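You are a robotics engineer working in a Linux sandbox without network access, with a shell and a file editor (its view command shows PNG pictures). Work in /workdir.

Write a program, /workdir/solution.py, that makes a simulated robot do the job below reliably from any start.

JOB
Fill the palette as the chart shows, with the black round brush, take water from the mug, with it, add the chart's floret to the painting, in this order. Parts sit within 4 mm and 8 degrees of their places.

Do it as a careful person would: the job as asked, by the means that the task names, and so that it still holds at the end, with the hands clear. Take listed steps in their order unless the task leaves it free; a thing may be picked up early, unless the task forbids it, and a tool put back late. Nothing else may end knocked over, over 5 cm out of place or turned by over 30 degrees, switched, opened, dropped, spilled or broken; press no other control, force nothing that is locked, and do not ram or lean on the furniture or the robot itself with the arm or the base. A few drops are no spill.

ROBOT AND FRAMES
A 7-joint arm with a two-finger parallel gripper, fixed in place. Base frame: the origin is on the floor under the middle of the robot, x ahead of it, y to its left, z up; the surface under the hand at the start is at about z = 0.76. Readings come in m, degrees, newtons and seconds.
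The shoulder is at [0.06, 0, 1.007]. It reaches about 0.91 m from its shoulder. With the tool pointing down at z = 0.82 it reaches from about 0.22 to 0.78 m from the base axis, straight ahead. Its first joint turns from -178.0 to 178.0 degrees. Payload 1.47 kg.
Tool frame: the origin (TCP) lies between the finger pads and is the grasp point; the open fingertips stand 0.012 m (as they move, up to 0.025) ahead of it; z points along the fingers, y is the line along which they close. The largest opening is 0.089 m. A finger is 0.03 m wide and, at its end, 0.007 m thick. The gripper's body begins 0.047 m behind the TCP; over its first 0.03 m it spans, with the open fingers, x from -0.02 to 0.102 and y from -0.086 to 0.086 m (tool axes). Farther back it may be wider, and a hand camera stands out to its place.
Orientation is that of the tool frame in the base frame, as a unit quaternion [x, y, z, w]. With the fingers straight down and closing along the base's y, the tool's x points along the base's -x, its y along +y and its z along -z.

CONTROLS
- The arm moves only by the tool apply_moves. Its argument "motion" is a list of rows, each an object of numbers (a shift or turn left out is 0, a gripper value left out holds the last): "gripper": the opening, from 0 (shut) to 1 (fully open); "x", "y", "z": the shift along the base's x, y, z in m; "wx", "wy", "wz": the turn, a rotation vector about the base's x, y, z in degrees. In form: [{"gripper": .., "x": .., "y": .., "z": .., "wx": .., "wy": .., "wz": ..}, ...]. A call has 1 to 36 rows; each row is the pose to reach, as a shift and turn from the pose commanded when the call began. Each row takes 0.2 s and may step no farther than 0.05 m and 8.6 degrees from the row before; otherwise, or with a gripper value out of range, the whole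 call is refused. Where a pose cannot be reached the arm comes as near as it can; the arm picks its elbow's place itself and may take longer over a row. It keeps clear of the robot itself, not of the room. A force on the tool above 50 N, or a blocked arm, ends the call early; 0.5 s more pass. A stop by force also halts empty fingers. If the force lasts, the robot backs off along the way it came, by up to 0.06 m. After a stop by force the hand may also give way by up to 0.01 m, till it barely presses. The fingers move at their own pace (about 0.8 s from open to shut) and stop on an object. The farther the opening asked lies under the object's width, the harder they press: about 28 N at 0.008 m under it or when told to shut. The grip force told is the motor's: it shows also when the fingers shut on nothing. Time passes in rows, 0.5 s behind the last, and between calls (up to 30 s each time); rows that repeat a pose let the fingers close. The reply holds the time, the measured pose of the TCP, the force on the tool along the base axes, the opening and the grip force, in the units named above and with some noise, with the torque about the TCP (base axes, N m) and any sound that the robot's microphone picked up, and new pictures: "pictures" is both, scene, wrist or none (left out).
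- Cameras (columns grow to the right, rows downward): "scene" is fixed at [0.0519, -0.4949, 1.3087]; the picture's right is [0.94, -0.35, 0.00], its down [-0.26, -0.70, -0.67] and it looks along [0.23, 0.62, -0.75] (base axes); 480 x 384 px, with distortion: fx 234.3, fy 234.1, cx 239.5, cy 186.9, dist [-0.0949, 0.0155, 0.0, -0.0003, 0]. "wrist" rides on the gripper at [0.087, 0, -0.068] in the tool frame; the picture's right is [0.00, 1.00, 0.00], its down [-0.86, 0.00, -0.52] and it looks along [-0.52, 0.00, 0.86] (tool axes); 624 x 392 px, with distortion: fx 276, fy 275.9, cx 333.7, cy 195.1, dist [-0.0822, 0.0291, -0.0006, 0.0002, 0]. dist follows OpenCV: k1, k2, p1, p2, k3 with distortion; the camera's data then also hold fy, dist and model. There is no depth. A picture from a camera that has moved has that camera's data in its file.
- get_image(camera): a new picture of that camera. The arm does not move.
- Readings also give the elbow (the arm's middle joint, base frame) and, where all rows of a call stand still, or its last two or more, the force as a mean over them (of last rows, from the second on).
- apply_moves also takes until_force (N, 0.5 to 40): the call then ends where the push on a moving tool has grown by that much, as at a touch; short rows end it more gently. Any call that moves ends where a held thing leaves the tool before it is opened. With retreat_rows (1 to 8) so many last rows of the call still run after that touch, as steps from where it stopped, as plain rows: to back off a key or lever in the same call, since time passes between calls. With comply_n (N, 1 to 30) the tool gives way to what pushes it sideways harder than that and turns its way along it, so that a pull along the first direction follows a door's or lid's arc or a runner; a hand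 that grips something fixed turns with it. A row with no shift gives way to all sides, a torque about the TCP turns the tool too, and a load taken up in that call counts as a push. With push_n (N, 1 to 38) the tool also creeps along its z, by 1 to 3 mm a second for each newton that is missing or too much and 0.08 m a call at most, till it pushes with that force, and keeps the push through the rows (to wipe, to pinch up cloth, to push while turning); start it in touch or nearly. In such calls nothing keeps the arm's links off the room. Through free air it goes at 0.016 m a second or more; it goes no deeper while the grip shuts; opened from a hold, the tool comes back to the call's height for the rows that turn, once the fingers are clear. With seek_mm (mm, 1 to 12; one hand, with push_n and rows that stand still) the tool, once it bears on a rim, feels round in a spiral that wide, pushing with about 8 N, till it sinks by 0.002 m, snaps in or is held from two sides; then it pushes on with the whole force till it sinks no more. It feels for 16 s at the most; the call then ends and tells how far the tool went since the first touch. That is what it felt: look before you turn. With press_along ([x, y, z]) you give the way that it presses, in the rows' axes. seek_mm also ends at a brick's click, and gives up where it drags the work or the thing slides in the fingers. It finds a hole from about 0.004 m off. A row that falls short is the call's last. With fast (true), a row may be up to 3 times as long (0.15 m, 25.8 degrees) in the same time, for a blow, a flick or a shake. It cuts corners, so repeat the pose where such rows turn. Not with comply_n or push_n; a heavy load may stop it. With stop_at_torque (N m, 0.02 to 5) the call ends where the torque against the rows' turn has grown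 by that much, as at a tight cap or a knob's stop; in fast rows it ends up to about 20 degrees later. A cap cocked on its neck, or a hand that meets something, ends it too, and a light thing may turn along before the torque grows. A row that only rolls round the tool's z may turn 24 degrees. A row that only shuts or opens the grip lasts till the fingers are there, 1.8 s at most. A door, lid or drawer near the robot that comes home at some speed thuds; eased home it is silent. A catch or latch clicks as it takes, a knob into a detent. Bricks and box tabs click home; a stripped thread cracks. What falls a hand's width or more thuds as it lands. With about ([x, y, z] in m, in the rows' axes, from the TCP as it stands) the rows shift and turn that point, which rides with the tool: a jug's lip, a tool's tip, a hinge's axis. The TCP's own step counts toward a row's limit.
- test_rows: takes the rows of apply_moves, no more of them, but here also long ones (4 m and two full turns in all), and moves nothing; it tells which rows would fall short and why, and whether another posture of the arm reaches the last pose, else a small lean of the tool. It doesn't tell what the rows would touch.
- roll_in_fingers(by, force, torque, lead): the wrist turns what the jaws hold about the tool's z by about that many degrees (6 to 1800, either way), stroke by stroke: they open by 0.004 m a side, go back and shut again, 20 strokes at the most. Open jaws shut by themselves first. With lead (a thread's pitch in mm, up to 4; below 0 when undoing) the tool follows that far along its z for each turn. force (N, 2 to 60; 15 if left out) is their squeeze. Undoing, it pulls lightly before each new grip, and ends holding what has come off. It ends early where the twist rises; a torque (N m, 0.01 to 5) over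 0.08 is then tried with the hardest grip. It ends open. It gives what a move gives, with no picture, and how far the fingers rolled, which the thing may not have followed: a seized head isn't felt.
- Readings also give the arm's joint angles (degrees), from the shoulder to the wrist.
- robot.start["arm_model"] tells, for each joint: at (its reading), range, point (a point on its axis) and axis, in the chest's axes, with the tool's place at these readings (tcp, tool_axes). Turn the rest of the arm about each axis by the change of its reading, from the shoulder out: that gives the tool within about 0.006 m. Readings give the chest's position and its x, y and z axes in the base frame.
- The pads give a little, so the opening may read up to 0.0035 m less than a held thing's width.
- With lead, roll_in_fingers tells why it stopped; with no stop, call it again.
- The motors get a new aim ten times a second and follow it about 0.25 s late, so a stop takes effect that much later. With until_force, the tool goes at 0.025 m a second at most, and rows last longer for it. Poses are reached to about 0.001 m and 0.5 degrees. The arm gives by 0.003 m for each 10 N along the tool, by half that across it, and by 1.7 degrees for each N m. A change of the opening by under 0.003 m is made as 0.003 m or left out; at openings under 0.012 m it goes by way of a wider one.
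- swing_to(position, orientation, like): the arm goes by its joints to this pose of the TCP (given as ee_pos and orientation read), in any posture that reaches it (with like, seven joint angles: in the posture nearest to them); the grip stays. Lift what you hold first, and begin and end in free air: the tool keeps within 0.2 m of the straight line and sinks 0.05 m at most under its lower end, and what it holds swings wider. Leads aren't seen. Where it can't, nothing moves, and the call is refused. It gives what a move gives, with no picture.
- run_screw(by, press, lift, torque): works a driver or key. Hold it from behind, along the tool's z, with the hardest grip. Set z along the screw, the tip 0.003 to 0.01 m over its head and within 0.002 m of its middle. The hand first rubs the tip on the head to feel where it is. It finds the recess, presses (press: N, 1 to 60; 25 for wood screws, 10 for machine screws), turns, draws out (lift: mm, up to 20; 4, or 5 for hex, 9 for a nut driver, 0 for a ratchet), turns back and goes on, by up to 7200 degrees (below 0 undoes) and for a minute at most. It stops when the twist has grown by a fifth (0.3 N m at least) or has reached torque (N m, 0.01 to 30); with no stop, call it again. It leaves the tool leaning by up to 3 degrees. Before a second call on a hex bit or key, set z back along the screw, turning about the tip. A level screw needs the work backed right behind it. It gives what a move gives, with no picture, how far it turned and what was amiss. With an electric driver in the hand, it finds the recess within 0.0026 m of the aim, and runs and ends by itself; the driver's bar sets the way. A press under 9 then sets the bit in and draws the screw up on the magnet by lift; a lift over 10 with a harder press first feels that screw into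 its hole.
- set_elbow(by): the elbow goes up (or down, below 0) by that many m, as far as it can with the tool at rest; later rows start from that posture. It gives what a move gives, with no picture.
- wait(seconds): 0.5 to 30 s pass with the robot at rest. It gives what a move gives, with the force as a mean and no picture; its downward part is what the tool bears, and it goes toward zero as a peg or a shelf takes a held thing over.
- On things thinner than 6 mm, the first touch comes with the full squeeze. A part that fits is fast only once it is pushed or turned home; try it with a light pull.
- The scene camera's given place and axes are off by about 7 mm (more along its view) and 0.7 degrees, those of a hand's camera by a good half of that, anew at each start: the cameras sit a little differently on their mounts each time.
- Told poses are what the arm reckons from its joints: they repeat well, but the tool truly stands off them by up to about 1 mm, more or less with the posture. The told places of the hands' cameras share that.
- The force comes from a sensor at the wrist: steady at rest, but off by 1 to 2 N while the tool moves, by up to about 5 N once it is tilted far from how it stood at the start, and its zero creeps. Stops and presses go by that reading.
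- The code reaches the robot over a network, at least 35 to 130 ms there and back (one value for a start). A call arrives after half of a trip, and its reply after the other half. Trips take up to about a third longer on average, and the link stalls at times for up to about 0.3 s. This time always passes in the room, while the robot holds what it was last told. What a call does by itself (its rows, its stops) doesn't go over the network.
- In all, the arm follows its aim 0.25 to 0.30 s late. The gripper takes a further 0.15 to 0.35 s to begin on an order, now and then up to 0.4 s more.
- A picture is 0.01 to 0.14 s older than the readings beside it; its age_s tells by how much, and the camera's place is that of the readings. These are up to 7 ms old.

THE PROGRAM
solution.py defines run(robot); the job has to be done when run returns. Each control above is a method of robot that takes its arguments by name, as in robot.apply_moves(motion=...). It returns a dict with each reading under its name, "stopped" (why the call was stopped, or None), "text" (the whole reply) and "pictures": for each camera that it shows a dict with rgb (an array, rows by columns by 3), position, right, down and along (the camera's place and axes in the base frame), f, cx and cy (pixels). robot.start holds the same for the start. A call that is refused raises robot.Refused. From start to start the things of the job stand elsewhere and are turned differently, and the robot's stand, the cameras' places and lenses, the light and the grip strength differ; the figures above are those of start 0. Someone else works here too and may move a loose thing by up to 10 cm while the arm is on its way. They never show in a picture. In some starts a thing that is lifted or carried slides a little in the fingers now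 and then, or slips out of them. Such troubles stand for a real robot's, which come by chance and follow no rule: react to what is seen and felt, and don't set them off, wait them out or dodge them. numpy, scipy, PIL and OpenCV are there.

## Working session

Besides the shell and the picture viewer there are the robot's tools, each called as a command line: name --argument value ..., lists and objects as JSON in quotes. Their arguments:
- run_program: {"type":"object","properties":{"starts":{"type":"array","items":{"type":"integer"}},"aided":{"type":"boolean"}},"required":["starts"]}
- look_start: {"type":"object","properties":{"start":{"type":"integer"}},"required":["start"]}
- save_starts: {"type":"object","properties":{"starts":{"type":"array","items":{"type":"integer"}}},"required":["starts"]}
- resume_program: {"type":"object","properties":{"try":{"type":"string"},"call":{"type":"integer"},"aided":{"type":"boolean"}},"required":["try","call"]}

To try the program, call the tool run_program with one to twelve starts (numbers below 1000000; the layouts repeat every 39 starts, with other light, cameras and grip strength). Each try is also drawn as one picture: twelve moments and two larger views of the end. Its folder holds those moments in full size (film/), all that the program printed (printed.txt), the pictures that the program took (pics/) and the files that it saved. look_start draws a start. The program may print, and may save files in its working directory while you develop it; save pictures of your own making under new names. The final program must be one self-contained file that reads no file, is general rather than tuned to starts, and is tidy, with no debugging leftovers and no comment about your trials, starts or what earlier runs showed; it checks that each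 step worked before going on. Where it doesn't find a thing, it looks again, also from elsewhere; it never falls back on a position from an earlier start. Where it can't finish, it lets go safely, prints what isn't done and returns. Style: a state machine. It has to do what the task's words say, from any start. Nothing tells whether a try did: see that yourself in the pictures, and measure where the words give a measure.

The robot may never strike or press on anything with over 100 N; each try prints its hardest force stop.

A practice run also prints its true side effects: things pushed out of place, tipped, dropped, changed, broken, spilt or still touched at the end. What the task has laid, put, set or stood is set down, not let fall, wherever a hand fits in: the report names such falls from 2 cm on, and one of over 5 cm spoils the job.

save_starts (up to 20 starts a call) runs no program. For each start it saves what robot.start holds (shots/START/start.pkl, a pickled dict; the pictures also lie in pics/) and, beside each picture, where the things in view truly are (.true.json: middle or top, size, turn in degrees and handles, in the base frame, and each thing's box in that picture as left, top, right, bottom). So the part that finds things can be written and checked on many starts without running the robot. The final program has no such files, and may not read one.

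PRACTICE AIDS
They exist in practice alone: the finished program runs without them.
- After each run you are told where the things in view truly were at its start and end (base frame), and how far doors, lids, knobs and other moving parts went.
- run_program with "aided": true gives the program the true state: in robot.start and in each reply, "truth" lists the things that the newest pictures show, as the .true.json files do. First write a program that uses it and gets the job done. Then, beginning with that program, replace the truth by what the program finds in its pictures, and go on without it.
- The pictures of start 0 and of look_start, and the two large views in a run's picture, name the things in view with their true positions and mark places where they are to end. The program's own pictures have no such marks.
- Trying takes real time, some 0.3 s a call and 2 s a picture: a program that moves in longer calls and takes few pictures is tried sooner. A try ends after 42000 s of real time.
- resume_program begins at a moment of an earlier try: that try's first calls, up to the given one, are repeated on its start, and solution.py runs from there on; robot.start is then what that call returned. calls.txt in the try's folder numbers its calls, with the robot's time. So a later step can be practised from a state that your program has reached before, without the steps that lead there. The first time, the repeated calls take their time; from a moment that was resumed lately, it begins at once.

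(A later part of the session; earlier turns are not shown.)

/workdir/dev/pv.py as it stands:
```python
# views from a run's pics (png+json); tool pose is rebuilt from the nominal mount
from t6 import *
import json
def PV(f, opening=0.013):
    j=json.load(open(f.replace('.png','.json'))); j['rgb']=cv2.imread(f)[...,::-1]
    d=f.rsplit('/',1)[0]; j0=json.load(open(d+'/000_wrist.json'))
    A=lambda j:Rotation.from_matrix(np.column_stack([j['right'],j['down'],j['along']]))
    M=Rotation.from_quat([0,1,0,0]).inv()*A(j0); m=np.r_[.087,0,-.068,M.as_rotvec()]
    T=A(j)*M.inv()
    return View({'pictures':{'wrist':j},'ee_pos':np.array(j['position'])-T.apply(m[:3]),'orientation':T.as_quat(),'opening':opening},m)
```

run_program --starts '[100,101,102,103,104,105,106,107,108,109,110,111]'

```text
start 100: the program ran to its end; ended at 501 s after 239 calls; force stops 0; side effects: none; picture: runs/029_start100/film.png
truly, at the start (base frame, m): lemon yellow paint pan middle [0.513, 0.212, 0.764], turned -86.0 degrees; yellow ochre paint pan middle [0.531, -0.18, 0.764], turned -90.0 degrees; orange paint pan middle [0.437, -0.173, 0.764], turned -97.0 degrees; scarlet paint pan middle [0.601, 0.26, 0.764], turned -93.0 degrees; rose paint pan middle [0.511, -0.107, 0.764], turned -82.0 degrees; violet paint pan middle [0.596, 0.215, 0.764], turned -78.0 degrees; ultramarine paint pan middle [0.581, -0.198, 0.764], turned -95.0 degrees; turquoise paint pan middle [0.459, 0.282, 0.764], turned -90.0 degrees; sap green paint pan middle [0.579, -0.125, 0.764], turned -96.0 degrees; burnt sienna paint pan middle [0.453, 0.222, 0.764], turned -107.0 degrees; blue grey paint pan middle [0.513, 0.249, 0.764], turned -83.0 degrees; lamp black paint pan middle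 [0.446, -0.121, 0.764], turned -130.0 degrees; black round brush middle [0.705, -0.006, 0.774], turned -57.0 degrees; marbled mug middle [0.722, -0.192, 0.812], turned -80.0 degrees; begun flower painting middle [0.75, 0.047, 0.769], its own corners [[0.678, 0.125, 0.769], [0.651, 0.009, 0.769], [0.821, -0.031, 0.769], [0.848, 0.085, 0.769]], 100% lying open; folding palette middle [0.524, 0.053, 0.766], turned -101.0 degrees
truly, at the end (base frame, m): lemon yellow paint pan middle [0.563, 0.146, 0.766], turned -102.0 degrees; yellow ochre paint pan middle [0.556, 0.109, 0.766], turned -101.0 degrees; orange paint pan middle [0.549, 0.07, 0.766], turned -101.0 degrees; scarlet paint pan middle [0.542, 0.033, 0.766], turned -101.0 degrees; rose paint pan middle [0.535, -0.006, 0.766], turned -101.0 degrees; violet paint pan middle [0.527, -0.042, 0.766], turned -101.0 degrees; ultramarine paint pan middle [0.526, 0.153, 0.766], turned -101.0 degrees; turquoise paint pan middle [0.518, 0.114, 0.766], turned -101.0 degrees; sap green paint pan middle [0.511, 0.077, 0.766], turned -101.0 degrees; burnt sienna paint pan middle [0.503, 0.039, 0.766], turned -101.0 degrees; blue grey paint pan middle [0.497, 0.001, 0.766], turned -101.0 degrees; lamp black paint pan middle [0.49, -0.036, 0.766], turned -102.0 degrees; black round brush middle [0.707, -0.006, 0.774], turned -58.0 degrees; marbled mug middle [0.722, -0.192, 0.812], turned -80.0 degrees; begun flower painting middle [0.751, 0.047, 0.769], its own corners [[0.68, 0.126, 0.769], [0.651, 0.01, 0.769], [0.821, -0.032, 0.769], [0.85, 0.084, 0.769]], 100% lying open; folding palette middle [0.526, 0.055, 0.766], turned -101.0 degrees
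truly, parts that move: palette lid turns from 0 (shut) to 180 (open) degrees: 180 at the start, 180 to 180 on the way, 180 at the end; brush tuft turns from 0 (shut) to 75 (open) degrees: 0 at the start, 0 to 0 on the way, 0 at the end; pad cover turns from 0 (shut) to 184 (open) degrees: -0 at the start, -0 to -0 on the way, -0 at the end
The job is done.

start 101: the program ran to its end; ended at 507 s after 248 calls; force stops 0; side effects: none; picture: runs/029_start101/film.png
truly, at the start (base frame, m): lemon yellow paint pan middle [0.518, 0.112, 0.764], turned -102.0 degrees; yellow ochre paint pan middle [0.513, -0.299, 0.764], turned -118.0 degrees; orange paint pan middle [0.446, -0.292, 0.764], turned -66.0 degrees; scarlet paint pan middle [0.585, 0.16, 0.764], turned -86.0 degrees; rose paint pan middle [0.507, -0.211, 0.764], turned -75.0 degrees; violet paint pan middle [0.58, 0.124, 0.764], turned -97.0 degrees; ultramarine paint pan middle [0.57, -0.265, 0.764], turned -118.0 degrees; turquoise paint pan middle [0.437, 0.172, 0.764], turned -90.0 degrees; sap green paint pan middle [0.561, -0.202, 0.764], turned -97.0 degrees; burnt sienna paint pan middle [0.448, 0.115, 0.764], turned -83.0 degrees; blue grey paint pan middle [0.501, 0.167, 0.764], turned -92.0 degrees; lamp black paint pan middle [0.429, -0.224, 0.764], turned -68.0 degrees; black round brush middle [0.705, -0.106, 0.774], turned -57.0 degrees; marbled mug middle [0.736, -0.271, 0.812], turned -91.0 degrees; begun flower painting middle [0.749, -0.053, 0.769], its own corners [[0.678, 0.025, 0.769], [0.651, -0.09, 0.769], [0.821, -0.131, 0.769], [0.848, -0.015, 0.769]], 100% lying open; folding palette middle [0.524, -0.047, 0.766], turned -101.0 degrees
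truly, at the end (base frame, m): lemon yellow paint pan middle [0.563, 0.045, 0.766], turned -100.0 degrees; yellow ochre paint pan middle [0.556, 0.007, 0.766], turned -101.0 degrees; orange paint pan middle [0.548, -0.031, 0.766], turned -101.0 degrees; scarlet paint pan middle [0.542, -0.069, 0.766], turned -101.0 degrees; rose paint pan middle [0.534, -0.107, 0.766], turned -101.0 degrees; violet paint pan middle [0.527, -0.145, 0.766], turned -101.0 degrees; ultramarine paint pan middle [0.525, 0.052, 0.766], turned -101.0 degrees; turquoise paint pan middle [0.517, 0.014, 0.766], turned -101.0 degrees; sap green paint pan middle [0.511, -0.023, 0.766], turned -102.0 degrees; burnt sienna paint pan middle [0.502, -0.061, 0.766], turned -101.0 degrees; blue grey paint pan middle [0.496, -0.099, 0.766], turned -101.0 degrees; lamp black paint pan middle [0.488, -0.137, 0.766], turned -101.0 degrees; black round brush middle [0.705, -0.107, 0.774], turned -57.0 degrees; marbled mug middle [0.736, -0.271, 0.812], turned -91.0 degrees; begun flower painting middle [0.749, -0.053, 0.769], its own corners [[0.678, 0.025, 0.769], [0.651, -0.091, 0.769], [0.821, -0.131, 0.769], [0.848, -0.015, 0.769]], 100% lying open; folding palette middle [0.525, -0.046, 0.766], turned -101.0 degrees
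truly, parts that move: palette lid turns from 0 (shut) to 180 (open) degrees: 180 at the start, 180 to 180 on the way, 180 at the end; pad cover turns from 0 (shut) to 184 (open) degrees: -0 at the start, -0 to -0 on the way, -0 at the end; brush tuft turns from 0 (shut) to 75 (open) degrees: 0 at the start, 0 to 0 on the way, 0 at the end
The job is done.

start 102: the program ran to its end; ended at 565 s after 279 calls; force stops 0; side effects: none; picture: runs/029_start102/film.png
truly, at the start (base frame, m): lemon yellow paint pan middle [0.512, 0.205, 0.764], turned -83.0 degrees; yellow ochre paint pan middle [0.51, -0.172, 0.764], turned -82.0 degrees; orange paint pan middle [0.446, -0.191, 0.764], turned -71.0 degrees; scarlet paint pan middle [0.584, 0.255, 0.764], turned -82.0 degrees; rose paint pan middle [0.522, -0.124, 0.764], turned -96.0 degrees; violet paint pan middle [0.585, 0.205, 0.764], turned -93.0 degrees; ultramarine paint pan middle [0.571, -0.167, 0.764], turned -99.0 degrees; turquoise paint pan middle [0.468, 0.261, 0.764], turned -83.0 degrees; sap green paint pan middle [0.571, -0.124, 0.764], turned -84.0 degrees; burnt sienna paint pan middle [0.442, 0.211, 0.764], turned -76.0 degrees; blue grey paint pan middle [0.524, 0.263, 0.764], turned -89.0 degrees; lamp black paint pan middle [0.432, -0.123, 0.764], turned -81.0 degrees; black round brush middle [0.705, -0.006, 0.774], turned -57.0 degrees; marbled mug middle [0.738, -0.188, 0.812], turned -98.0 degrees; begun flower painting middle [0.749, 0.047, 0.769], its own corners [[0.678, 0.125, 0.769], [0.651, 0.01, 0.769], [0.821, -0.031, 0.769], [0.848, 0.085, 0.769]], 100% lying open; blotting cloth middle [0.538, -0.337, 0.763], its own corners [[0.446, -0.258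, 0.763], [0.459, -0.425, 0.763], [0.625, -0.414, 0.766], [0.613, -0.247, 0.763]], 100% lying open
truly, at the end (base frame, m): lemon yellow paint pan middle [0.562, 0.146, 0.766], turned -102.0 degrees; yellow ochre paint pan middle [0.555, 0.108, 0.766], turned -100.0 degrees; orange paint pan middle [0.548, 0.069, 0.766], turned -101.0 degrees; scarlet paint pan middle [0.541, 0.033, 0.766], turned -100.0 degrees; rose paint pan middle [0.533, -0.005, 0.766], turned -101.0 degrees; violet paint pan middle [0.527, -0.043, 0.766], turned -101.0 degrees; ultramarine paint pan middle [0.524, 0.153, 0.766], turned -101.0 degrees; turquoise paint pan middle [0.517, 0.115, 0.766], turned -101.0 degrees; sap green paint pan middle [0.51, 0.078, 0.766], turned -101.0 degrees; burnt sienna paint pan middle [0.502, 0.04, 0.766], turned -101.0 degrees; blue grey paint pan middle [0.495, 0.002, 0.766], turned -101.0 degrees; lamp black paint pan middle [0.487, -0.036, 0.766], turned -101.0 degrees; black round brush middle [0.705, -0.007, 0.774], turned -57.0 degrees; marbled mug middle [0.738, -0.188, 0.812], turned -98.0 degrees; begun flower painting middle [0.749, 0.047, 0.769], its own corners [[0.678, 0.125, 0.769], [0.651, 0.009, 0.769], [0.821, -0.031, 0.769], [0.848, 0.085, 0.769]], 100% lying open; folding palette middle [0.525, 0.055, 0.766], turned -101.0 degrees
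truly, parts that move: palette lid turns from 0 (shut) to 180 (open) degrees: 180 at the start, 180 to 180 on the way, 180 at the end; pad cover turns from 0 (shut) to 184 (open) degrees: -0 at the start, -0 to -0 on the way, -0 at the end; brush tuft turns from 0 (shut) to 75 (open) degrees: 0 at the start, 0 to 0 on the way, 0 at the end
GRIP_PAN: the fingers do not get down beside the pan
The job is done.

start 103: the program ran to its end; ended at 599 s after 286 calls; force stops 0; side effects: none; picture: runs/029_start103/film.png
truly, at the start (base frame, m): lemon yellow paint pan middle [0.518, 0.27, 0.764], turned -88.0 degrees; yellow ochre paint pan middle [0.499, -0.12, 0.764], turned -75.0 degrees; orange paint pan middle [0.427, -0.121, 0.764], turned -101.0 degrees; scarlet paint pan middle [0.593, 0.318, 0.764], turned -95.0 degrees; rose paint pan middle [0.518, -0.067, 0.764], turned -83.0 degrees; violet paint pan middle [0.566, 0.266, 0.764], turned -77.0 degrees; ultramarine paint pan middle [0.563, -0.127, 0.764], turned -86.0 degrees; turquoise paint pan middle [0.445, 0.331, 0.764], turned -88.0 degrees; sap green paint pan middle [0.576, -0.066, 0.764], turned -97.0 degrees; burnt sienna paint pan middle [0.458, 0.284, 0.764], turned -114.0 degrees; blue grey paint pan middle [0.522, 0.319, 0.764], turned -102.0 degrees; lamp black paint pan middle [0.468, -0.062, 0.764], turned -87.0 degrees; black round brush middle [0.705, 0.044, 0.774], turned -57.0 degrees; marbled mug middle [0.724, -0.167, 0.812], turned -81.0 degrees; begun flower painting middle [0.75, 0.097, 0.769], its own corners [[0.678, 0.175, 0.769], [0.651, 0.059, 0.769], [0.821, 0.019, 0.769], [0.848, 0.135, 0.769]], 100% lying open; folding palette middle [0.524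, 0.103, 0.766], turned -101.0 degrees
truly, at the end (base frame, m): lemon yellow paint pan middle [0.564, 0.196, 0.766], turned -101.0 degrees; yellow ochre paint pan middle [0.556, 0.158, 0.766], turned -100.0 degrees; orange paint pan middle [0.548, 0.119, 0.766], turned -101.0 degrees; scarlet paint pan middle [0.542, 0.082, 0.766], turned -100.0 degrees; rose paint pan middle [0.534, 0.044, 0.766], turned -102.0 degrees; violet paint pan middle [0.526, 0.006, 0.766], turned -100.0 degrees; ultramarine paint pan middle [0.523, 0.202, 0.766], turned -100.0 degrees; turquoise paint pan middle [0.517, 0.165, 0.766], turned -100.0 degrees; sap green paint pan middle [0.51, 0.127, 0.766], turned -101.0 degrees; burnt sienna paint pan middle [0.504, 0.089, 0.766], turned -101.0 degrees; blue grey paint pan middle [0.497, 0.051, 0.766], turned -101.0 degrees; lamp black paint pan middle [0.489, 0.013, 0.766], turned -101.0 degrees; black round brush middle [0.706, 0.044, 0.774], turned -57.0 degrees; marbled mug middle [0.724, -0.167, 0.812], turned -81.0 degrees; begun flower painting middle [0.75, 0.098, 0.769], its own corners [[0.678, 0.175, 0.769], [0.651, 0.06, 0.769], [0.821, 0.02, 0.769], [0.849, 0.136, 0.769]], 100% lying open; folding palette middle [0.525, 0.104, 0.766], turned -101.0 degrees
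truly, parts that move: palette lid turns from 0 (shut) to 180 (open) degrees: 180 at the start, 180 to 180 on the way, 180 at the end; pad cover turns from 0 (shut) to 184 (open) degrees: -0 at the start, -0 to -0 on the way, -0 at the end; brush tuft turns from 0 (shut) to 75 (open) degrees: 0 at the start, 0 to 0 on the way, 0 at the end
SEAT_PAN: a move was stopped (stopped in row 5: the held thing left the tool; the commanded pose is now the measured one)
GRIP_PAN: the fingers missed the pan
The job is done.

start 104: the program ran to its end; ended at 479 s after 234 calls; force stops 0; side effects: none; picture: runs/029_start104/film.png
truly, at the start (base frame, m): lemon yellow paint pan middle [0.504, 0.261, 0.764], turned -83.0 degrees; yellow ochre paint pan middle [0.521, -0.144, 0.764], turned -109.0 degrees; orange paint pan middle [0.44, -0.111, 0.764], turned -98.0 degrees; scarlet paint pan middle [0.587, 0.313, 0.764], turned -103.0 degrees; rose paint pan middle [0.497, -0.077, 0.764], turned -93.0 degrees; violet paint pan middle [0.586, 0.267, 0.764], turned -101.0 degrees; ultramarine paint pan middle [0.581, -0.133, 0.764], turned -81.0 degrees; turquoise paint pan middle [0.434, 0.324, 0.764], turned -97.0 degrees; sap green paint pan middle [0.578, -0.068, 0.764], turned -100.0 degrees; burnt sienna paint pan middle [0.445, 0.258, 0.764], turned -98.0 degrees; blue grey paint pan middle [0.512, 0.32, 0.764], turned -80.0 degrees; lamp black paint pan middle [0.451, -0.072, 0.764], turned -90.0 degrees; black round brush middle [0.705, 0.044, 0.774], turned -57.0 degrees; marbled mug middle [0.723, -0.148, 0.812], turned -103.0 degrees; begun flower painting middle [0.75, 0.097, 0.769], its own corners [[0.678, 0.175, 0.769], [0.651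, 0.059, 0.769], [0.821, 0.019, 0.769], [0.848, 0.135, 0.769]], 100% lying open; folding palette middle [0.524, 0.103, 0.766], turned -101.0 degrees
truly, at the end (base frame, m): lemon yellow paint pan middle [0.562, 0.194, 0.766], turned -101.0 degrees; yellow ochre paint pan middle [0.555, 0.157, 0.766], turned -101.0 degrees; orange paint pan middle [0.549, 0.119, 0.766], turned -101.0 degrees; scarlet paint pan middle [0.541, 0.08, 0.766], turned -101.0 degrees; rose paint pan middle [0.534, 0.042, 0.766], turned -100.0 degrees; violet paint pan middle [0.526, 0.004, 0.766], turned -101.0 degrees; ultramarine paint pan middle [0.524, 0.201, 0.766], turned -101.0 degrees; turquoise paint pan middle [0.517, 0.163, 0.766], turned -101.0 degrees; sap green paint pan middle [0.511, 0.126, 0.766], turned -101.0 degrees; burnt sienna paint pan middle [0.504, 0.088, 0.766], turned -101.0 degrees; blue grey paint pan middle [0.496, 0.049, 0.766], turned -101.0 degrees; lamp black paint pan middle [0.489, 0.011, 0.766], turned -101.0 degrees; black round brush middle [0.705, 0.043, 0.774], turned -57.0 degrees; marbled mug middle [0.723, -0.148, 0.812], turned -103.0 degrees; begun flower painting middle [0.75, 0.097, 0.769], its own corners [[0.679, 0.175, 0.769], [0.651, 0.059, 0.769], [0.821, 0.019, 0.769], [0.849, 0.135, 0.769]], 100% lying open; folding palette middle [0.525, 0.103, 0.766], turned -101.0 degrees
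truly, parts that move: palette lid turns from 0 (shut) to 180 (open) degrees: 180 at the start, 180 to 180 on the way, 180 at the end; pad cover turns from 0 (shut) to 184 (open) degrees: -0 at the start, -0 to -0 on the way, -0 at the end; brush tuft turns from 0 (shut) to 75 (open) degrees: -0 at the start, -0 to -0 on the way, -0 at the end
The job is done.

start 105: the program ran to its end; ended at 577 s after 273 calls; force stops 0; side effects: none; picture: runs/029_start105/film.png
truly, at the start (base frame, m): lemon yellow paint pan middle [0.498, 0.166, 0.764], turned -84.0 degrees; yellow ochre paint pan middle [0.524, -0.215, 0.764], turned -70.0 degrees; orange paint pan middle [0.448, -0.242, 0.764], turned -104.0 degrees; scarlet paint pan middle [0.571, 0.202, 0.764], turned -94.0 degrees; rose paint pan middle [0.506, -0.162, 0.764], turned -97.0 degrees; violet paint pan middle [0.571, 0.156, 0.764], turned -76.0 degrees; ultramarine paint pan middle [0.576, -0.23, 0.764], turned -103.0 degrees; turquoise paint pan middle [0.431, 0.214, 0.764], turned -68.0 degrees; sap green paint pan middle [0.575, -0.176, 0.764], turned -85.0 degrees; burnt sienna paint pan middle [0.446, 0.171, 0.764], turned -95.0 degrees; blue grey paint pan middle [0.493, 0.211, 0.764], turned -99.0 degrees; lamp black paint pan middle [0.442, -0.176, 0.764], turned -73.0 degrees; black round brush middle [0.705, -0.056, 0.774], turned -57.0 degrees; marbled mug middle [0.727, -0.228, 0.812], turned -96.0 degrees; begun flower painting middle [0.749, -0.003, 0.769], its own corners [[0.678, 0.075, 0.769], [0.651, -0.041, 0.769], [0.821, -0.081, 0.769], [0.848, 0.035, 0.769]], 100% lying open; eraser middle [0.53, 0.27, 0.766], turned -20.0 degrees
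truly, at the end (base frame, m): lemon yellow paint pan middle [0.563, 0.094, 0.766], turned -101.0 degrees; yellow ochre paint pan middle [0.556, 0.057, 0.766], turned -101.0 degrees; orange paint pan middle [0.549, 0.019, 0.766], turned -101.0 degrees; scarlet paint pan middle [0.541, -0.019, 0.766], turned -101.0 degrees; rose paint pan middle [0.534, -0.057, 0.766], turned -101.0 degrees; violet paint pan middle [0.528, -0.094, 0.766], turned -99.0 degrees; ultramarine paint pan middle [0.525, 0.101, 0.766], turned -101.0 degrees; turquoise paint pan middle [0.518, 0.065, 0.766], turned -101.0 degrees; sap green paint pan middle [0.51, 0.026, 0.766], turned -101.0 degrees; burnt sienna paint pan middle [0.504, -0.012, 0.766], turned -101.0 degrees; blue grey paint pan middle [0.497, -0.049, 0.766], turned -101.0 degrees; lamp black paint pan middle [0.489, -0.087, 0.766], turned -101.0 degrees; black round brush middle [0.705, -0.055, 0.774], turned -57.0 degrees; marbled mug middle [0.727, -0.228, 0.812], turned -96.0 degrees; begun flower painting middle [0.749, -0.003, 0.769], its own corners [[0.678, 0.075, 0.769], [0.651, -0.041, 0.769], [0.821, -0.081, 0.769], [0.848, 0.035, 0.769]], 100% lying open; folding palette middle [0.526, 0.004, 0.766], turned -101.0 degrees
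truly, parts that move: palette lid turns from 0 (shut) to 180 (open) degrees: 180 at the start, 180 to 180 on the way, 180 at the end; pad cover turns from 0 (shut) to 184 (open) degrees: -0 at the start, -0 to -0 on the way, -0 at the end; brush tuft turns from 0 (shut) to 75 (open) degrees: 0 at the start, 0 to 0.1 on the way, 0 at the end
GRIP_PAN: the pan is not where it was
The job is done.

start 106: the program ran to its end; ended at 505 s after 242 calls; force stops 0; side effects: none; picture: runs/029_start106/film.png
truly, at the start (base frame, m): lemon yellow paint pan middle [0.506, 0.307, 0.764], turned -86.0 degrees; yellow ochre paint pan middle [0.507, -0.077, 0.764], turned -84.0 degrees; orange paint pan middle [0.439, -0.094, 0.764], turned -78.0 degrees; scarlet paint pan middle [0.6, 0.368, 0.764], turned -64.0 degrees; rose paint pan middle [0.525, -0.012, 0.764], turned -80.0 degrees; violet paint pan middle [0.595, 0.308, 0.764], turned -91.0 degrees; ultramarine paint pan middle [0.568, -0.085, 0.764], turned -75.0 degrees; turquoise paint pan middle [0.431, 0.375, 0.764], turned -79.0 degrees; sap green paint pan middle [0.581, -0.018, 0.764], turned -85.0 degrees; burnt sienna paint pan middle [0.425, 0.319, 0.764], turned -105.0 degrees; blue grey paint pan middle [0.497, 0.345, 0.764], turned -83.0 degrees; lamp black paint pan middle [0.442, -0.042, 0.764], turned -116.0 degrees; black round brush middle [0.705, 0.094, 0.774], turned -57.0 degrees; marbled mug middle [0.718, -0.111, 0.812], turned -86.0 degrees; begun flower painting middle [0.75, 0.147, 0.769], its own corners [[0.678, 0.225, 0.769], [0.651, 0.109, 0.769], [0.821, 0.069, 0.769], [0.848, 0.185, 0.769]], 100% lying open; eraser middle [0.53, 0.42, 0.766], turned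 -20.0 degrees
truly, at the end (base frame, m): lemon yellow paint pan middle [0.562, 0.245, 0.766], turned -101.0 degrees; yellow ochre paint pan middle [0.555, 0.207, 0.766], turned -100.0 degrees; orange paint pan middle [0.547, 0.168, 0.766], turned -101.0 degrees; scarlet paint pan middle [0.54, 0.131, 0.766], turned -101.0 degrees; rose paint pan middle [0.533, 0.094, 0.766], turned -102.0 degrees; violet paint pan middle [0.525, 0.055, 0.766], turned -102.0 degrees; ultramarine paint pan middle [0.523, 0.252, 0.766], turned -101.0 degrees; turquoise paint pan middle [0.516, 0.214, 0.766], turned -101.0 degrees; sap green paint pan middle [0.509, 0.177, 0.766], turned -101.0 degrees; burnt sienna paint pan middle [0.501, 0.139, 0.766], turned -101.0 degrees; blue grey paint pan middle [0.494, 0.101, 0.766], turned -101.0 degrees; lamp black paint pan middle [0.487, 0.062, 0.766], turned -101.0 degrees; black round brush middle [0.704, 0.094, 0.774], turned -57.0 degrees; marbled mug middle [0.718, -0.111, 0.812], turned -86.0 degrees; begun flower painting middle [0.749, 0.147, 0.769], its own corners [[0.678, 0.225, 0.769], [0.65, 0.109, 0.769], [0.821, 0.069, 0.769], [0.848, 0.185, 0.769]], 100% lying open; folding palette middle [0.524, 0.154, 0.766], turned -101.0 degrees
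truly, parts that move: palette lid turns from 0 (shut) to 180 (open) degrees: 180 at the start, 180 to 180 on the way, 180 at the end; brush tuft turns from 0 (shut) to 75 (open) degrees: 0 at the start, 0 to 0 on the way, 0 at the end; pad cover turns from 0 (shut) to 184 (open) degrees: -0 at the start, -0 to -0 on the way, -0 at the end
The job is done.

start 107: the program ran to its end; ended at 570 s after 280 calls; force stops 0; side effects: none; picture: runs/029_start107/film.png
truly, at the start (base frame, m): lemon yellow paint pan middle [0.517, 0.163, 0.764], turned -84.0 degrees; yellow ochre paint pan middle [0.504, -0.232, 0.764], turned -91.0 degrees; orange paint pan middle [0.44, -0.24, 0.764], turned -109.0 degrees; scarlet paint pan middle [0.572, 0.223, 0.764], turned -90.0 degrees; rose paint pan middle [0.51, -0.184, 0.764], turned -97.0 degrees; violet paint pan middle [0.573, 0.182, 0.764], turned -78.0 degrees; ultramarine paint pan middle [0.553, -0.234, 0.764], turned -101.0 degrees; turquoise paint pan middle [0.454, 0.204, 0.764], turned -100.0 degrees; sap green paint pan middle [0.574, -0.174, 0.764], turned -105.0 degrees; burnt sienna paint pan middle [0.44, 0.155, 0.764], turned -98.0 degrees; blue grey paint pan middle [0.508, 0.211, 0.764], turned -75.0 degrees; lamp black paint pan middle [0.443, -0.163, 0.764], turned -63.0 degrees; black round brush middle [0.705, -0.056, 0.774], turned -57.0 degrees; marbled mug middle [0.709, -0.274, 0.812], turned -86.0 degrees; begun flower painting middle [0.749, -0.003, 0.769], its own corners [[0.678, 0.075, 0.769], [0.651, -0.041, 0.769], [0.821, -0.081, 0.769], [0.848, 0.035, 0.769]], 100% lying open; folding palette middle [0.524, 0.003, 0.766], turned -101.0 degrees
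truly, at the end (base frame, m): lemon yellow paint pan middle [0.564, 0.094, 0.766], turned -102.0 degrees; yellow ochre paint pan middle [0.556, 0.056, 0.766], turned -101.0 degrees; orange paint pan middle [0.55, 0.019, 0.766], turned -101.0 degrees; scarlet paint pan middle [0.542, -0.019, 0.766], turned -101.0 degrees; rose paint pan middle [0.535, -0.058, 0.766], turned -101.0 degrees; violet paint pan middle [0.528, -0.095, 0.766], turned -101.0 degrees; ultramarine paint pan middle [0.526, 0.102, 0.766], turned -102.0 degrees; turquoise paint pan middle [0.519, 0.063, 0.766], turned -101.0 degrees; sap green paint pan middle [0.511, 0.025, 0.766], turned -101.0 degrees; burnt sienna paint pan middle [0.504, -0.013, 0.766], turned -102.0 degrees; blue grey paint pan middle [0.496, -0.05, 0.766], turned -101.0 degrees; lamp black paint pan middle [0.49, -0.088, 0.766], turned -101.0 degrees; black round brush middle [0.705, -0.055, 0.774], turned -57.0 degrees; marbled mug middle [0.709, -0.274, 0.812], turned -86.0 degrees; begun flower painting middle [0.75, -0.003, 0.769], its own corners [[0.679, 0.075, 0.769], [0.651, -0.04, 0.769], [0.821, -0.081, 0.769], [0.849, 0.034, 0.769]], 100% lying open; folding palette middle [0.526, 0.003, 0.766], turned -101.0 degrees
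truly, parts that move: palette lid turns from 0 (shut) to 180 (open) degrees: 180 at the start, 180 to 180 on the way, 180 at the end; pad cover turns from 0 (shut) to 184 (open) degrees: -0 at the start, -0 to -0 on the way, -0 at the end; brush tuft turns from 0 (shut) to 75 (open) degrees: 0 at the start, 0 to 0.1 on the way, 0 at the end
GRIP_PAN: the fingers do not get down beside the pan
The job is done.

start 108: the program ran to its end; ended at 236 s after 102 calls; force stops 0; side effects: none; picture: runs/029_start108/film.png
truly, at the start (base frame, m): lemon yellow paint pan middle [0.512, 0.164, 0.764], turned -80.0 degrees; yellow ochre paint pan middle [0.523, -0.219, 0.764], turned -85.0 degrees; orange paint pan middle [0.473, -0.23, 0.764], turned -86.0 degrees; scarlet paint pan middle [0.602, 0.208, 0.764], turned -86.0 degrees; rose paint pan middle [0.524, -0.151, 0.764], turned -97.0 degrees; violet paint pan middle [0.594, 0.154, 0.764], turned -94.0 degrees; ultramarine paint pan middle [0.57, -0.223, 0.764], turned -87.0 degrees; turquoise paint pan middle [0.437, 0.207, 0.764], turned -95.0 degrees; sap green paint pan middle [0.578, -0.167, 0.764], turned -100.0 degrees; burnt sienna paint pan middle [0.451, 0.161, 0.764], turned -76.0 degrees; blue grey paint pan middle [0.526, 0.2, 0.764], turned -89.0 degrees; lamp black paint pan middle [0.477, -0.18, 0.764], turned -97.0 degrees; black round brush middle [0.705, -0.056, 0.774], turned -57.0 degrees; marbled mug middle [0.722, -0.247, 0.812], turned -91.0 degrees; begun flower painting middle [0.749, -0.003, 0.769], its own corners [[0.678, 0.075, 0.769], [0.651, -0.041, 0.769], [0.821, -0.081, 0.769], [0.848, 0.035, 0.769]], 100% lying open; folding palette middle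 [0.524, 0.003, 0.766], turned -101.0 degrees
truly, at the end (base frame, m): lemon yellow paint pan middle [0.303, 0.034, 0.77], turned 153.0 degrees; yellow ochre paint pan middle [0.254, -0.011, 0.77], turned -60.0 degrees; orange paint pan middle [0.473, -0.23, 0.764], turned -86.0 degrees; scarlet paint pan middle [0.602, 0.208, 0.764], turned -86.0 degrees; rose paint pan middle [0.524, -0.151, 0.764], turned -97.0 degrees; violet paint pan middle [0.594, 0.154, 0.764], turned -94.0 degrees; ultramarine paint pan middle [0.57, -0.223, 0.764], turned -87.0 degrees; turquoise paint pan middle [0.437, 0.207, 0.764], turned -95.0 degrees; sap green paint pan middle [0.578, -0.167, 0.764], turned -100.0 degrees; burnt sienna paint pan middle [0.451, 0.161, 0.764], turned -76.0 degrees; blue grey paint pan middle [0.526, 0.2, 0.764], turned -89.0 degrees; lamp black paint pan middle [0.477, -0.18, 0.764], turned -97.0 degrees; black round brush middle [0.704, -0.056, 0.773], turned -57.0 degrees; marbled mug middle [0.722, -0.247, 0.812], turned -91.0 degrees; begun flower painting middle [0.749, -0.003, 0.769], its own corners [[0.677, 0.074, 0.769], [0.651, -0.042, 0.769], [0.821, -0.081, 0.769], [0.848, 0.035, 0.769]], 100% lying open; folding palette middle [0.26, -0.035, 0.766], turned -102.0 degrees
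truly, parts that move: palette lid turns from 0 (shut) to 180 (open) degrees: 180 at the start, 180 to 180 on the way, 180 at the end
GRIP_PAN: the pan is not where it was
SEAT_PAN: a move was stopped (stopped in row 14: the held thing left the tool; the commanded pose is now the measured one)
SET_PAN_DOWN: a move fell short
SET_PAN_DOWN: a move fell short
SET_PAN_DOWN: a move fell short
SET_PAN_DOWN: a move fell short
Not done: filling the palette, taking water from the mug, painting the floret.

start 109: the program ran to its end; ended at 486 s after 233 calls; force stops 0; side effects: none; picture: runs/029_start109/film.png
truly, at the start (base frame, m): lemon yellow paint pan middle [0.506, 0.227, 0.764], turned -93.0 degrees; yellow ochre paint pan middle [0.511, -0.191, 0.764], turned -66.0 degrees; orange paint pan middle [0.427, -0.188, 0.764], turned -89.0 degrees; scarlet paint pan middle [0.568, 0.258, 0.764], turned -97.0 degrees; rose paint pan middle [0.52, -0.122, 0.764], turned -80.0 degrees; violet paint pan middle [0.582, 0.209, 0.764], turned -89.0 degrees; ultramarine paint pan middle [0.561, -0.191, 0.764], turned -80.0 degrees; turquoise paint pan middle [0.445, 0.284, 0.764], turned -121.0 degrees; sap green paint pan middle [0.583, -0.133, 0.764], turned -81.0 degrees; burnt sienna paint pan middle [0.427, 0.219, 0.764], turned -90.0 degrees; blue grey paint pan middle [0.495, 0.267, 0.764], turned -87.0 degrees; lamp black paint pan middle [0.455, -0.113, 0.764], turned -100.0 degrees; black round brush middle [0.705, -0.006, 0.774], turned -57.0 degrees; marbled mug middle [0.758, -0.16, 0.812], turned -93.0 degrees; begun flower painting middle [0.75, 0.047, 0.769], its own corners [[0.678, 0.125, 0.769], [0.651, 0.009, 0.769],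 [0.821, -0.031, 0.769], [0.848, 0.085, 0.769]], 100% lying open; folding palette middle [0.524, 0.053, 0.766], turned -101.0 degrees
truly, at the end (base frame, m): lemon yellow paint pan middle [0.564, 0.145, 0.766], turned -101.0 degrees; yellow ochre paint pan middle [0.557, 0.107, 0.766], turned -100.0 degrees; orange paint pan middle [0.549, 0.069, 0.766], turned -101.0 degrees; scarlet paint pan middle [0.542, 0.031, 0.766], turned -101.0 degrees; rose paint pan middle [0.535, -0.007, 0.766], turned -101.0 degrees; violet paint pan middle [0.527, -0.044, 0.766], turned -101.0 degrees; ultramarine paint pan middle [0.525, 0.151, 0.766], turned -101.0 degrees; turquoise paint pan middle [0.517, 0.115, 0.766], turned -101.0 degrees; sap green paint pan middle [0.509, 0.077, 0.766], turned -101.0 degrees; burnt sienna paint pan middle [0.504, 0.038, 0.766], turned -100.0 degrees; blue grey paint pan middle [0.497, 0.0, 0.766], turned -101.0 degrees; lamp black paint pan middle [0.49, -0.038, 0.766], turned -101.0 degrees; black round brush middle [0.705, -0.005, 0.774], turned -57.0 degrees; marbled mug middle [0.758, -0.16, 0.812], turned -93.0 degrees; begun flower painting middle [0.75, 0.048, 0.769], its own corners [[0.678, 0.125, 0.769], [0.651, 0.009, 0.769], [0.822, -0.03, 0.769], [0.848, 0.086, 0.769]], 100% lying open; folding palette middle [0.526, 0.053, 0.766], turned -101.0 degrees
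truly, parts that move: palette lid turns from 0 (shut) to 180 (open) degrees: 180 at the start, 180 to 180 on the way, 180 at the end; pad cover turns from 0 (shut) to 184 (open) degrees: -0 at the start, -0 to -0 on the way, -0 at the end; brush tuft turns from 0 (shut) to 75 (open) degrees: 0 at the start, 0 to 0.1 on the way, 0 at the end
The job is done.

start 110: the program ran to its end; ended at 482 s after 236 calls; force stops 0; side effects: none; picture: runs/029_start110/film.png
truly, at the start (base frame, m): lemon yellow paint pan middle [0.501, 0.325, 0.764], turned -96.0 degrees; yellow ochre paint pan middle [0.523, -0.073, 0.764], turned -90.0 degrees; orange paint pan middle [0.441, -0.098, 0.764], turned -90.0 degrees; scarlet paint pan middle [0.582, 0.363, 0.764], turned -97.0 degrees; rose paint pan middle [0.516, -0.016, 0.764], turned -81.0 degrees; violet paint pan middle [0.58, 0.312, 0.764], turned -100.0 degrees; ultramarine paint pan middle [0.572, -0.065, 0.764], turned -87.0 degrees; turquoise paint pan middle [0.442, 0.384, 0.764], turned -74.0 degrees; sap green paint pan middle [0.574, -0.025, 0.764], turned -70.0 degrees; burnt sienna paint pan middle [0.428, 0.324, 0.764], turned -69.0 degrees; blue grey paint pan middle [0.493, 0.366, 0.764], turned -94.0 degrees; lamp black paint pan middle [0.466, -0.006, 0.764], turned -86.0 degrees; black round brush middle [0.705, 0.094, 0.774], turned -57.0 degrees; marbled mug middle [0.712, -0.098, 0.812], turned -103.0 degrees; begun flower painting middle [0.75, 0.147, 0.769], its own corners [[0.678, 0.225, 0.769], [0.651, 0.109, 0.769], [0.821, 0.069, 0.769], [0.848, 0.185, 0.769]], 100% lying open; folding palette middle [0.524, 0.153, 0.766], turned -101.0 degrees
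truly, at the end (base frame, m): lemon yellow paint pan middle [0.562, 0.243, 0.766], turned -101.0 degrees; yellow ochre paint pan middle [0.555, 0.206, 0.766], turned -101.0 degrees; orange paint pan middle [0.548, 0.169, 0.766], turned -101.0 degrees; scarlet paint pan middle [0.54, 0.131, 0.766], turned -101.0 degrees; rose paint pan middle [0.534, 0.094, 0.766], turned -100.0 degrees; violet paint pan middle [0.527, 0.055, 0.766], turned -100.0 degrees; ultramarine paint pan middle [0.524, 0.252, 0.766], turned -100.0 degrees; turquoise paint pan middle [0.516, 0.213, 0.766], turned -101.0 degrees; sap green paint pan middle [0.509, 0.176, 0.766], turned -101.0 degrees; burnt sienna paint pan middle [0.501, 0.138, 0.766], turned -101.0 degrees; blue grey paint pan middle [0.495, 0.1, 0.766], turned -101.0 degrees; lamp black paint pan middle [0.488, 0.061, 0.766], turned -100.0 degrees; black round brush middle [0.705, 0.094, 0.774], turned -57.0 degrees; marbled mug middle [0.712, -0.098, 0.812], turned -103.0 degrees; begun flower painting middle [0.75, 0.147, 0.769], its own corners [[0.678, 0.225, 0.769], [0.651, 0.109, 0.769], [0.821, 0.069, 0.769], [0.849, 0.184, 0.769]], 100% lying open; folding palette middle [0.524, 0.153, 0.766], turned -101.0 degrees
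truly, parts that move: palette lid turns from 0 (shut) to 180 (open) degrees: 180 at the start, 180 to 180 on the way, 180 at the end; pad cover turns from 0 (shut) to 184 (open) degrees: -0 at the start, -0 to -0 on the way, -0 at the end; brush tuft turns from 0 (shut) to 75 (open) degrees: 0 at the start, 0 to 0 on the way, 0 at the end
The job is done.

start 111: the program ran to its end; ended at 567 s after 266 calls; force stops 0; side effects: none; picture: runs/029_start111/film.png
truly, at the start (base frame, m): lemon yellow paint pan middle [0.499, 0.162, 0.764], turned -102.0 degrees; yellow ochre paint pan middle [0.5, -0.209, 0.764], turned -101.0 degrees; orange paint pan middle [0.434, -0.242, 0.764], turned -63.0 degrees; scarlet paint pan middle [0.563, 0.217, 0.764], turned -95.0 degrees; rose paint pan middle [0.508, -0.16, 0.764], turned -100.0 degrees; violet paint pan middle [0.603, 0.172, 0.764], turned -102.0 degrees; ultramarine paint pan middle [0.565, -0.242, 0.764], turned -107.0 degrees; turquoise paint pan middle [0.45, 0.23, 0.764], turned -93.0 degrees; sap green paint pan middle [0.565, -0.174, 0.764], turned -61.0 degrees; burnt sienna paint pan middle [0.432, 0.157, 0.764], turned -92.0 degrees; blue grey paint pan middle [0.516, 0.214, 0.764], turned -96.0 degrees; lamp black paint pan middle [0.441, -0.169, 0.764], turned -90.0 degrees; black round brush middle [0.705, -0.056, 0.774], turned -57.0 degrees; marbled mug middle [0.737, -0.224, 0.812], turned -86.0 degrees; begun flower painting middle [0.749, -0.003, 0.769], its own corners [[0.678, 0.075, 0.769], [0.651, -0.041, 0.769], [0.821, -0.081, 0.769], [0.848, 0.035, 0.769]], 100% lying open; folding palette middle [0.524, 0.003, 0.766], turned -101.0 degrees
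truly, at the end (base frame, m): lemon yellow paint pan middle [0.565, 0.094, 0.766], turned -101.0 degrees; yellow ochre paint pan middle [0.558, 0.057, 0.766], turned -101.0 degrees; orange paint pan middle [0.551, 0.019, 0.766], turned -101.0 degrees; scarlet paint pan middle [0.543, -0.019, 0.766], turned -101.0 degrees; rose paint pan middle [0.537, -0.057, 0.766], turned -100.0 degrees; violet paint pan middle [0.529, -0.096, 0.766], turned -100.0 degrees; ultramarine paint pan middle [0.526, 0.103, 0.766], turned -100.0 degrees; turquoise paint pan middle [0.52, 0.064, 0.766], turned -101.0 degrees; sap green paint pan middle [0.513, 0.027, 0.766], turned -100.0 degrees; burnt sienna paint pan middle [0.505, -0.01, 0.766], turned -101.0 degrees; blue grey paint pan middle [0.498, -0.049, 0.766], turned -101.0 degrees; lamp black paint pan middle [0.491, -0.086, 0.766], turned -101.0 degrees; black round brush middle [0.706, -0.055, 0.774], turned -56.0 degrees; marbled mug middle [0.737, -0.224, 0.812], turned -86.0 degrees; begun flower painting middle [0.75, -0.003, 0.769], its own corners [[0.678, 0.075, 0.769], [0.651, -0.041, 0.769], [0.821, -0.081, 0.769], [0.849, 0.035, 0.769]], 100% lying open; folding palette middle [0.527, 0.004, 0.766], turned -101.0 degrees
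truly, parts that move: palette lid turns from 0 (shut) to 180 (open) degrees: 180 at the start, 180 to 180 on the way, 180 at the end; pad cover turns from 0 (shut) to 184 (open) degrees: -0 at the start, -0 to -0 on the way, -0 at the end; brush tuft turns from 0 (shut) to 75 (open) degrees: 0 at the start, 0 to 0 on the way, 0 at the end
GRIP_PAN: the pan is not where it was
The job is done.
```

```bash
cd /workdir && ls runs | tail -15 && ls runs/029_start108 && cat runs/029_start108/printed.txt && python3 dev/fl2.py runs/029_*
```

```text
028_start35
028_start43
028_start45
029_start100
029_start101
029_start102
029_start103
029_start104
029_start105
029_start106
029_start107
029_start108
029_start109
029_start110
029_start111
calls.txt
film
film.png
pics
printed.txt
solution.py
GRIP_PAN: the pan is not where it was
SEAT_PAN: a move was stopped (stopped in row 14: the held thing left the tool; the commanded pose is now the measured one)
SET_PAN_DOWN: a move fell short
SET_PAN_DOWN: a move fell short
SET_PAN_DOWN: a move fell short
SET_PAN_DOWN: a move fell short
Not done: filling the palette, taking water from the mug, painting the floret.
029_start100 4 stroke pictures; lengths mm [16.8, 16.5, 16.9, 16.7]
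029_start101 4 stroke pictures; lengths mm [14.7, 13.9, 15.4, 14.8]
029_start102 4 stroke pictures; lengths mm [13.8, 14.5, 13.9, 14.9]
029_start103 4 stroke pictures; lengths mm [14.6, 15.0, 14.4, 15.5]
029_start104 4 stroke pictures; lengths mm [14.6, 14.6, 14.0, 13.7]
029_start105 4 stroke pictures; lengths mm [15.1, 14.9, 14.8, 14.8]
029_start106 4 stroke pictures; lengths mm [13.6, 13.8, 14.2, 14.8]
029_start107 4 stroke pictures; lengths mm [15.1, 14.7, 14.6, 13.4]
runs/029_start108 no floret
029_start109 4 stroke pictures; lengths mm [15.0, 15.5, 16.2, 15.6]
029_start110 4 stroke pictures; lengths mm [14.5, 14.9, 14.0, 15.1]
029_start111 4 stroke pictures; lengths mm [15.4, 15.2, 15.2, 15.5]
```

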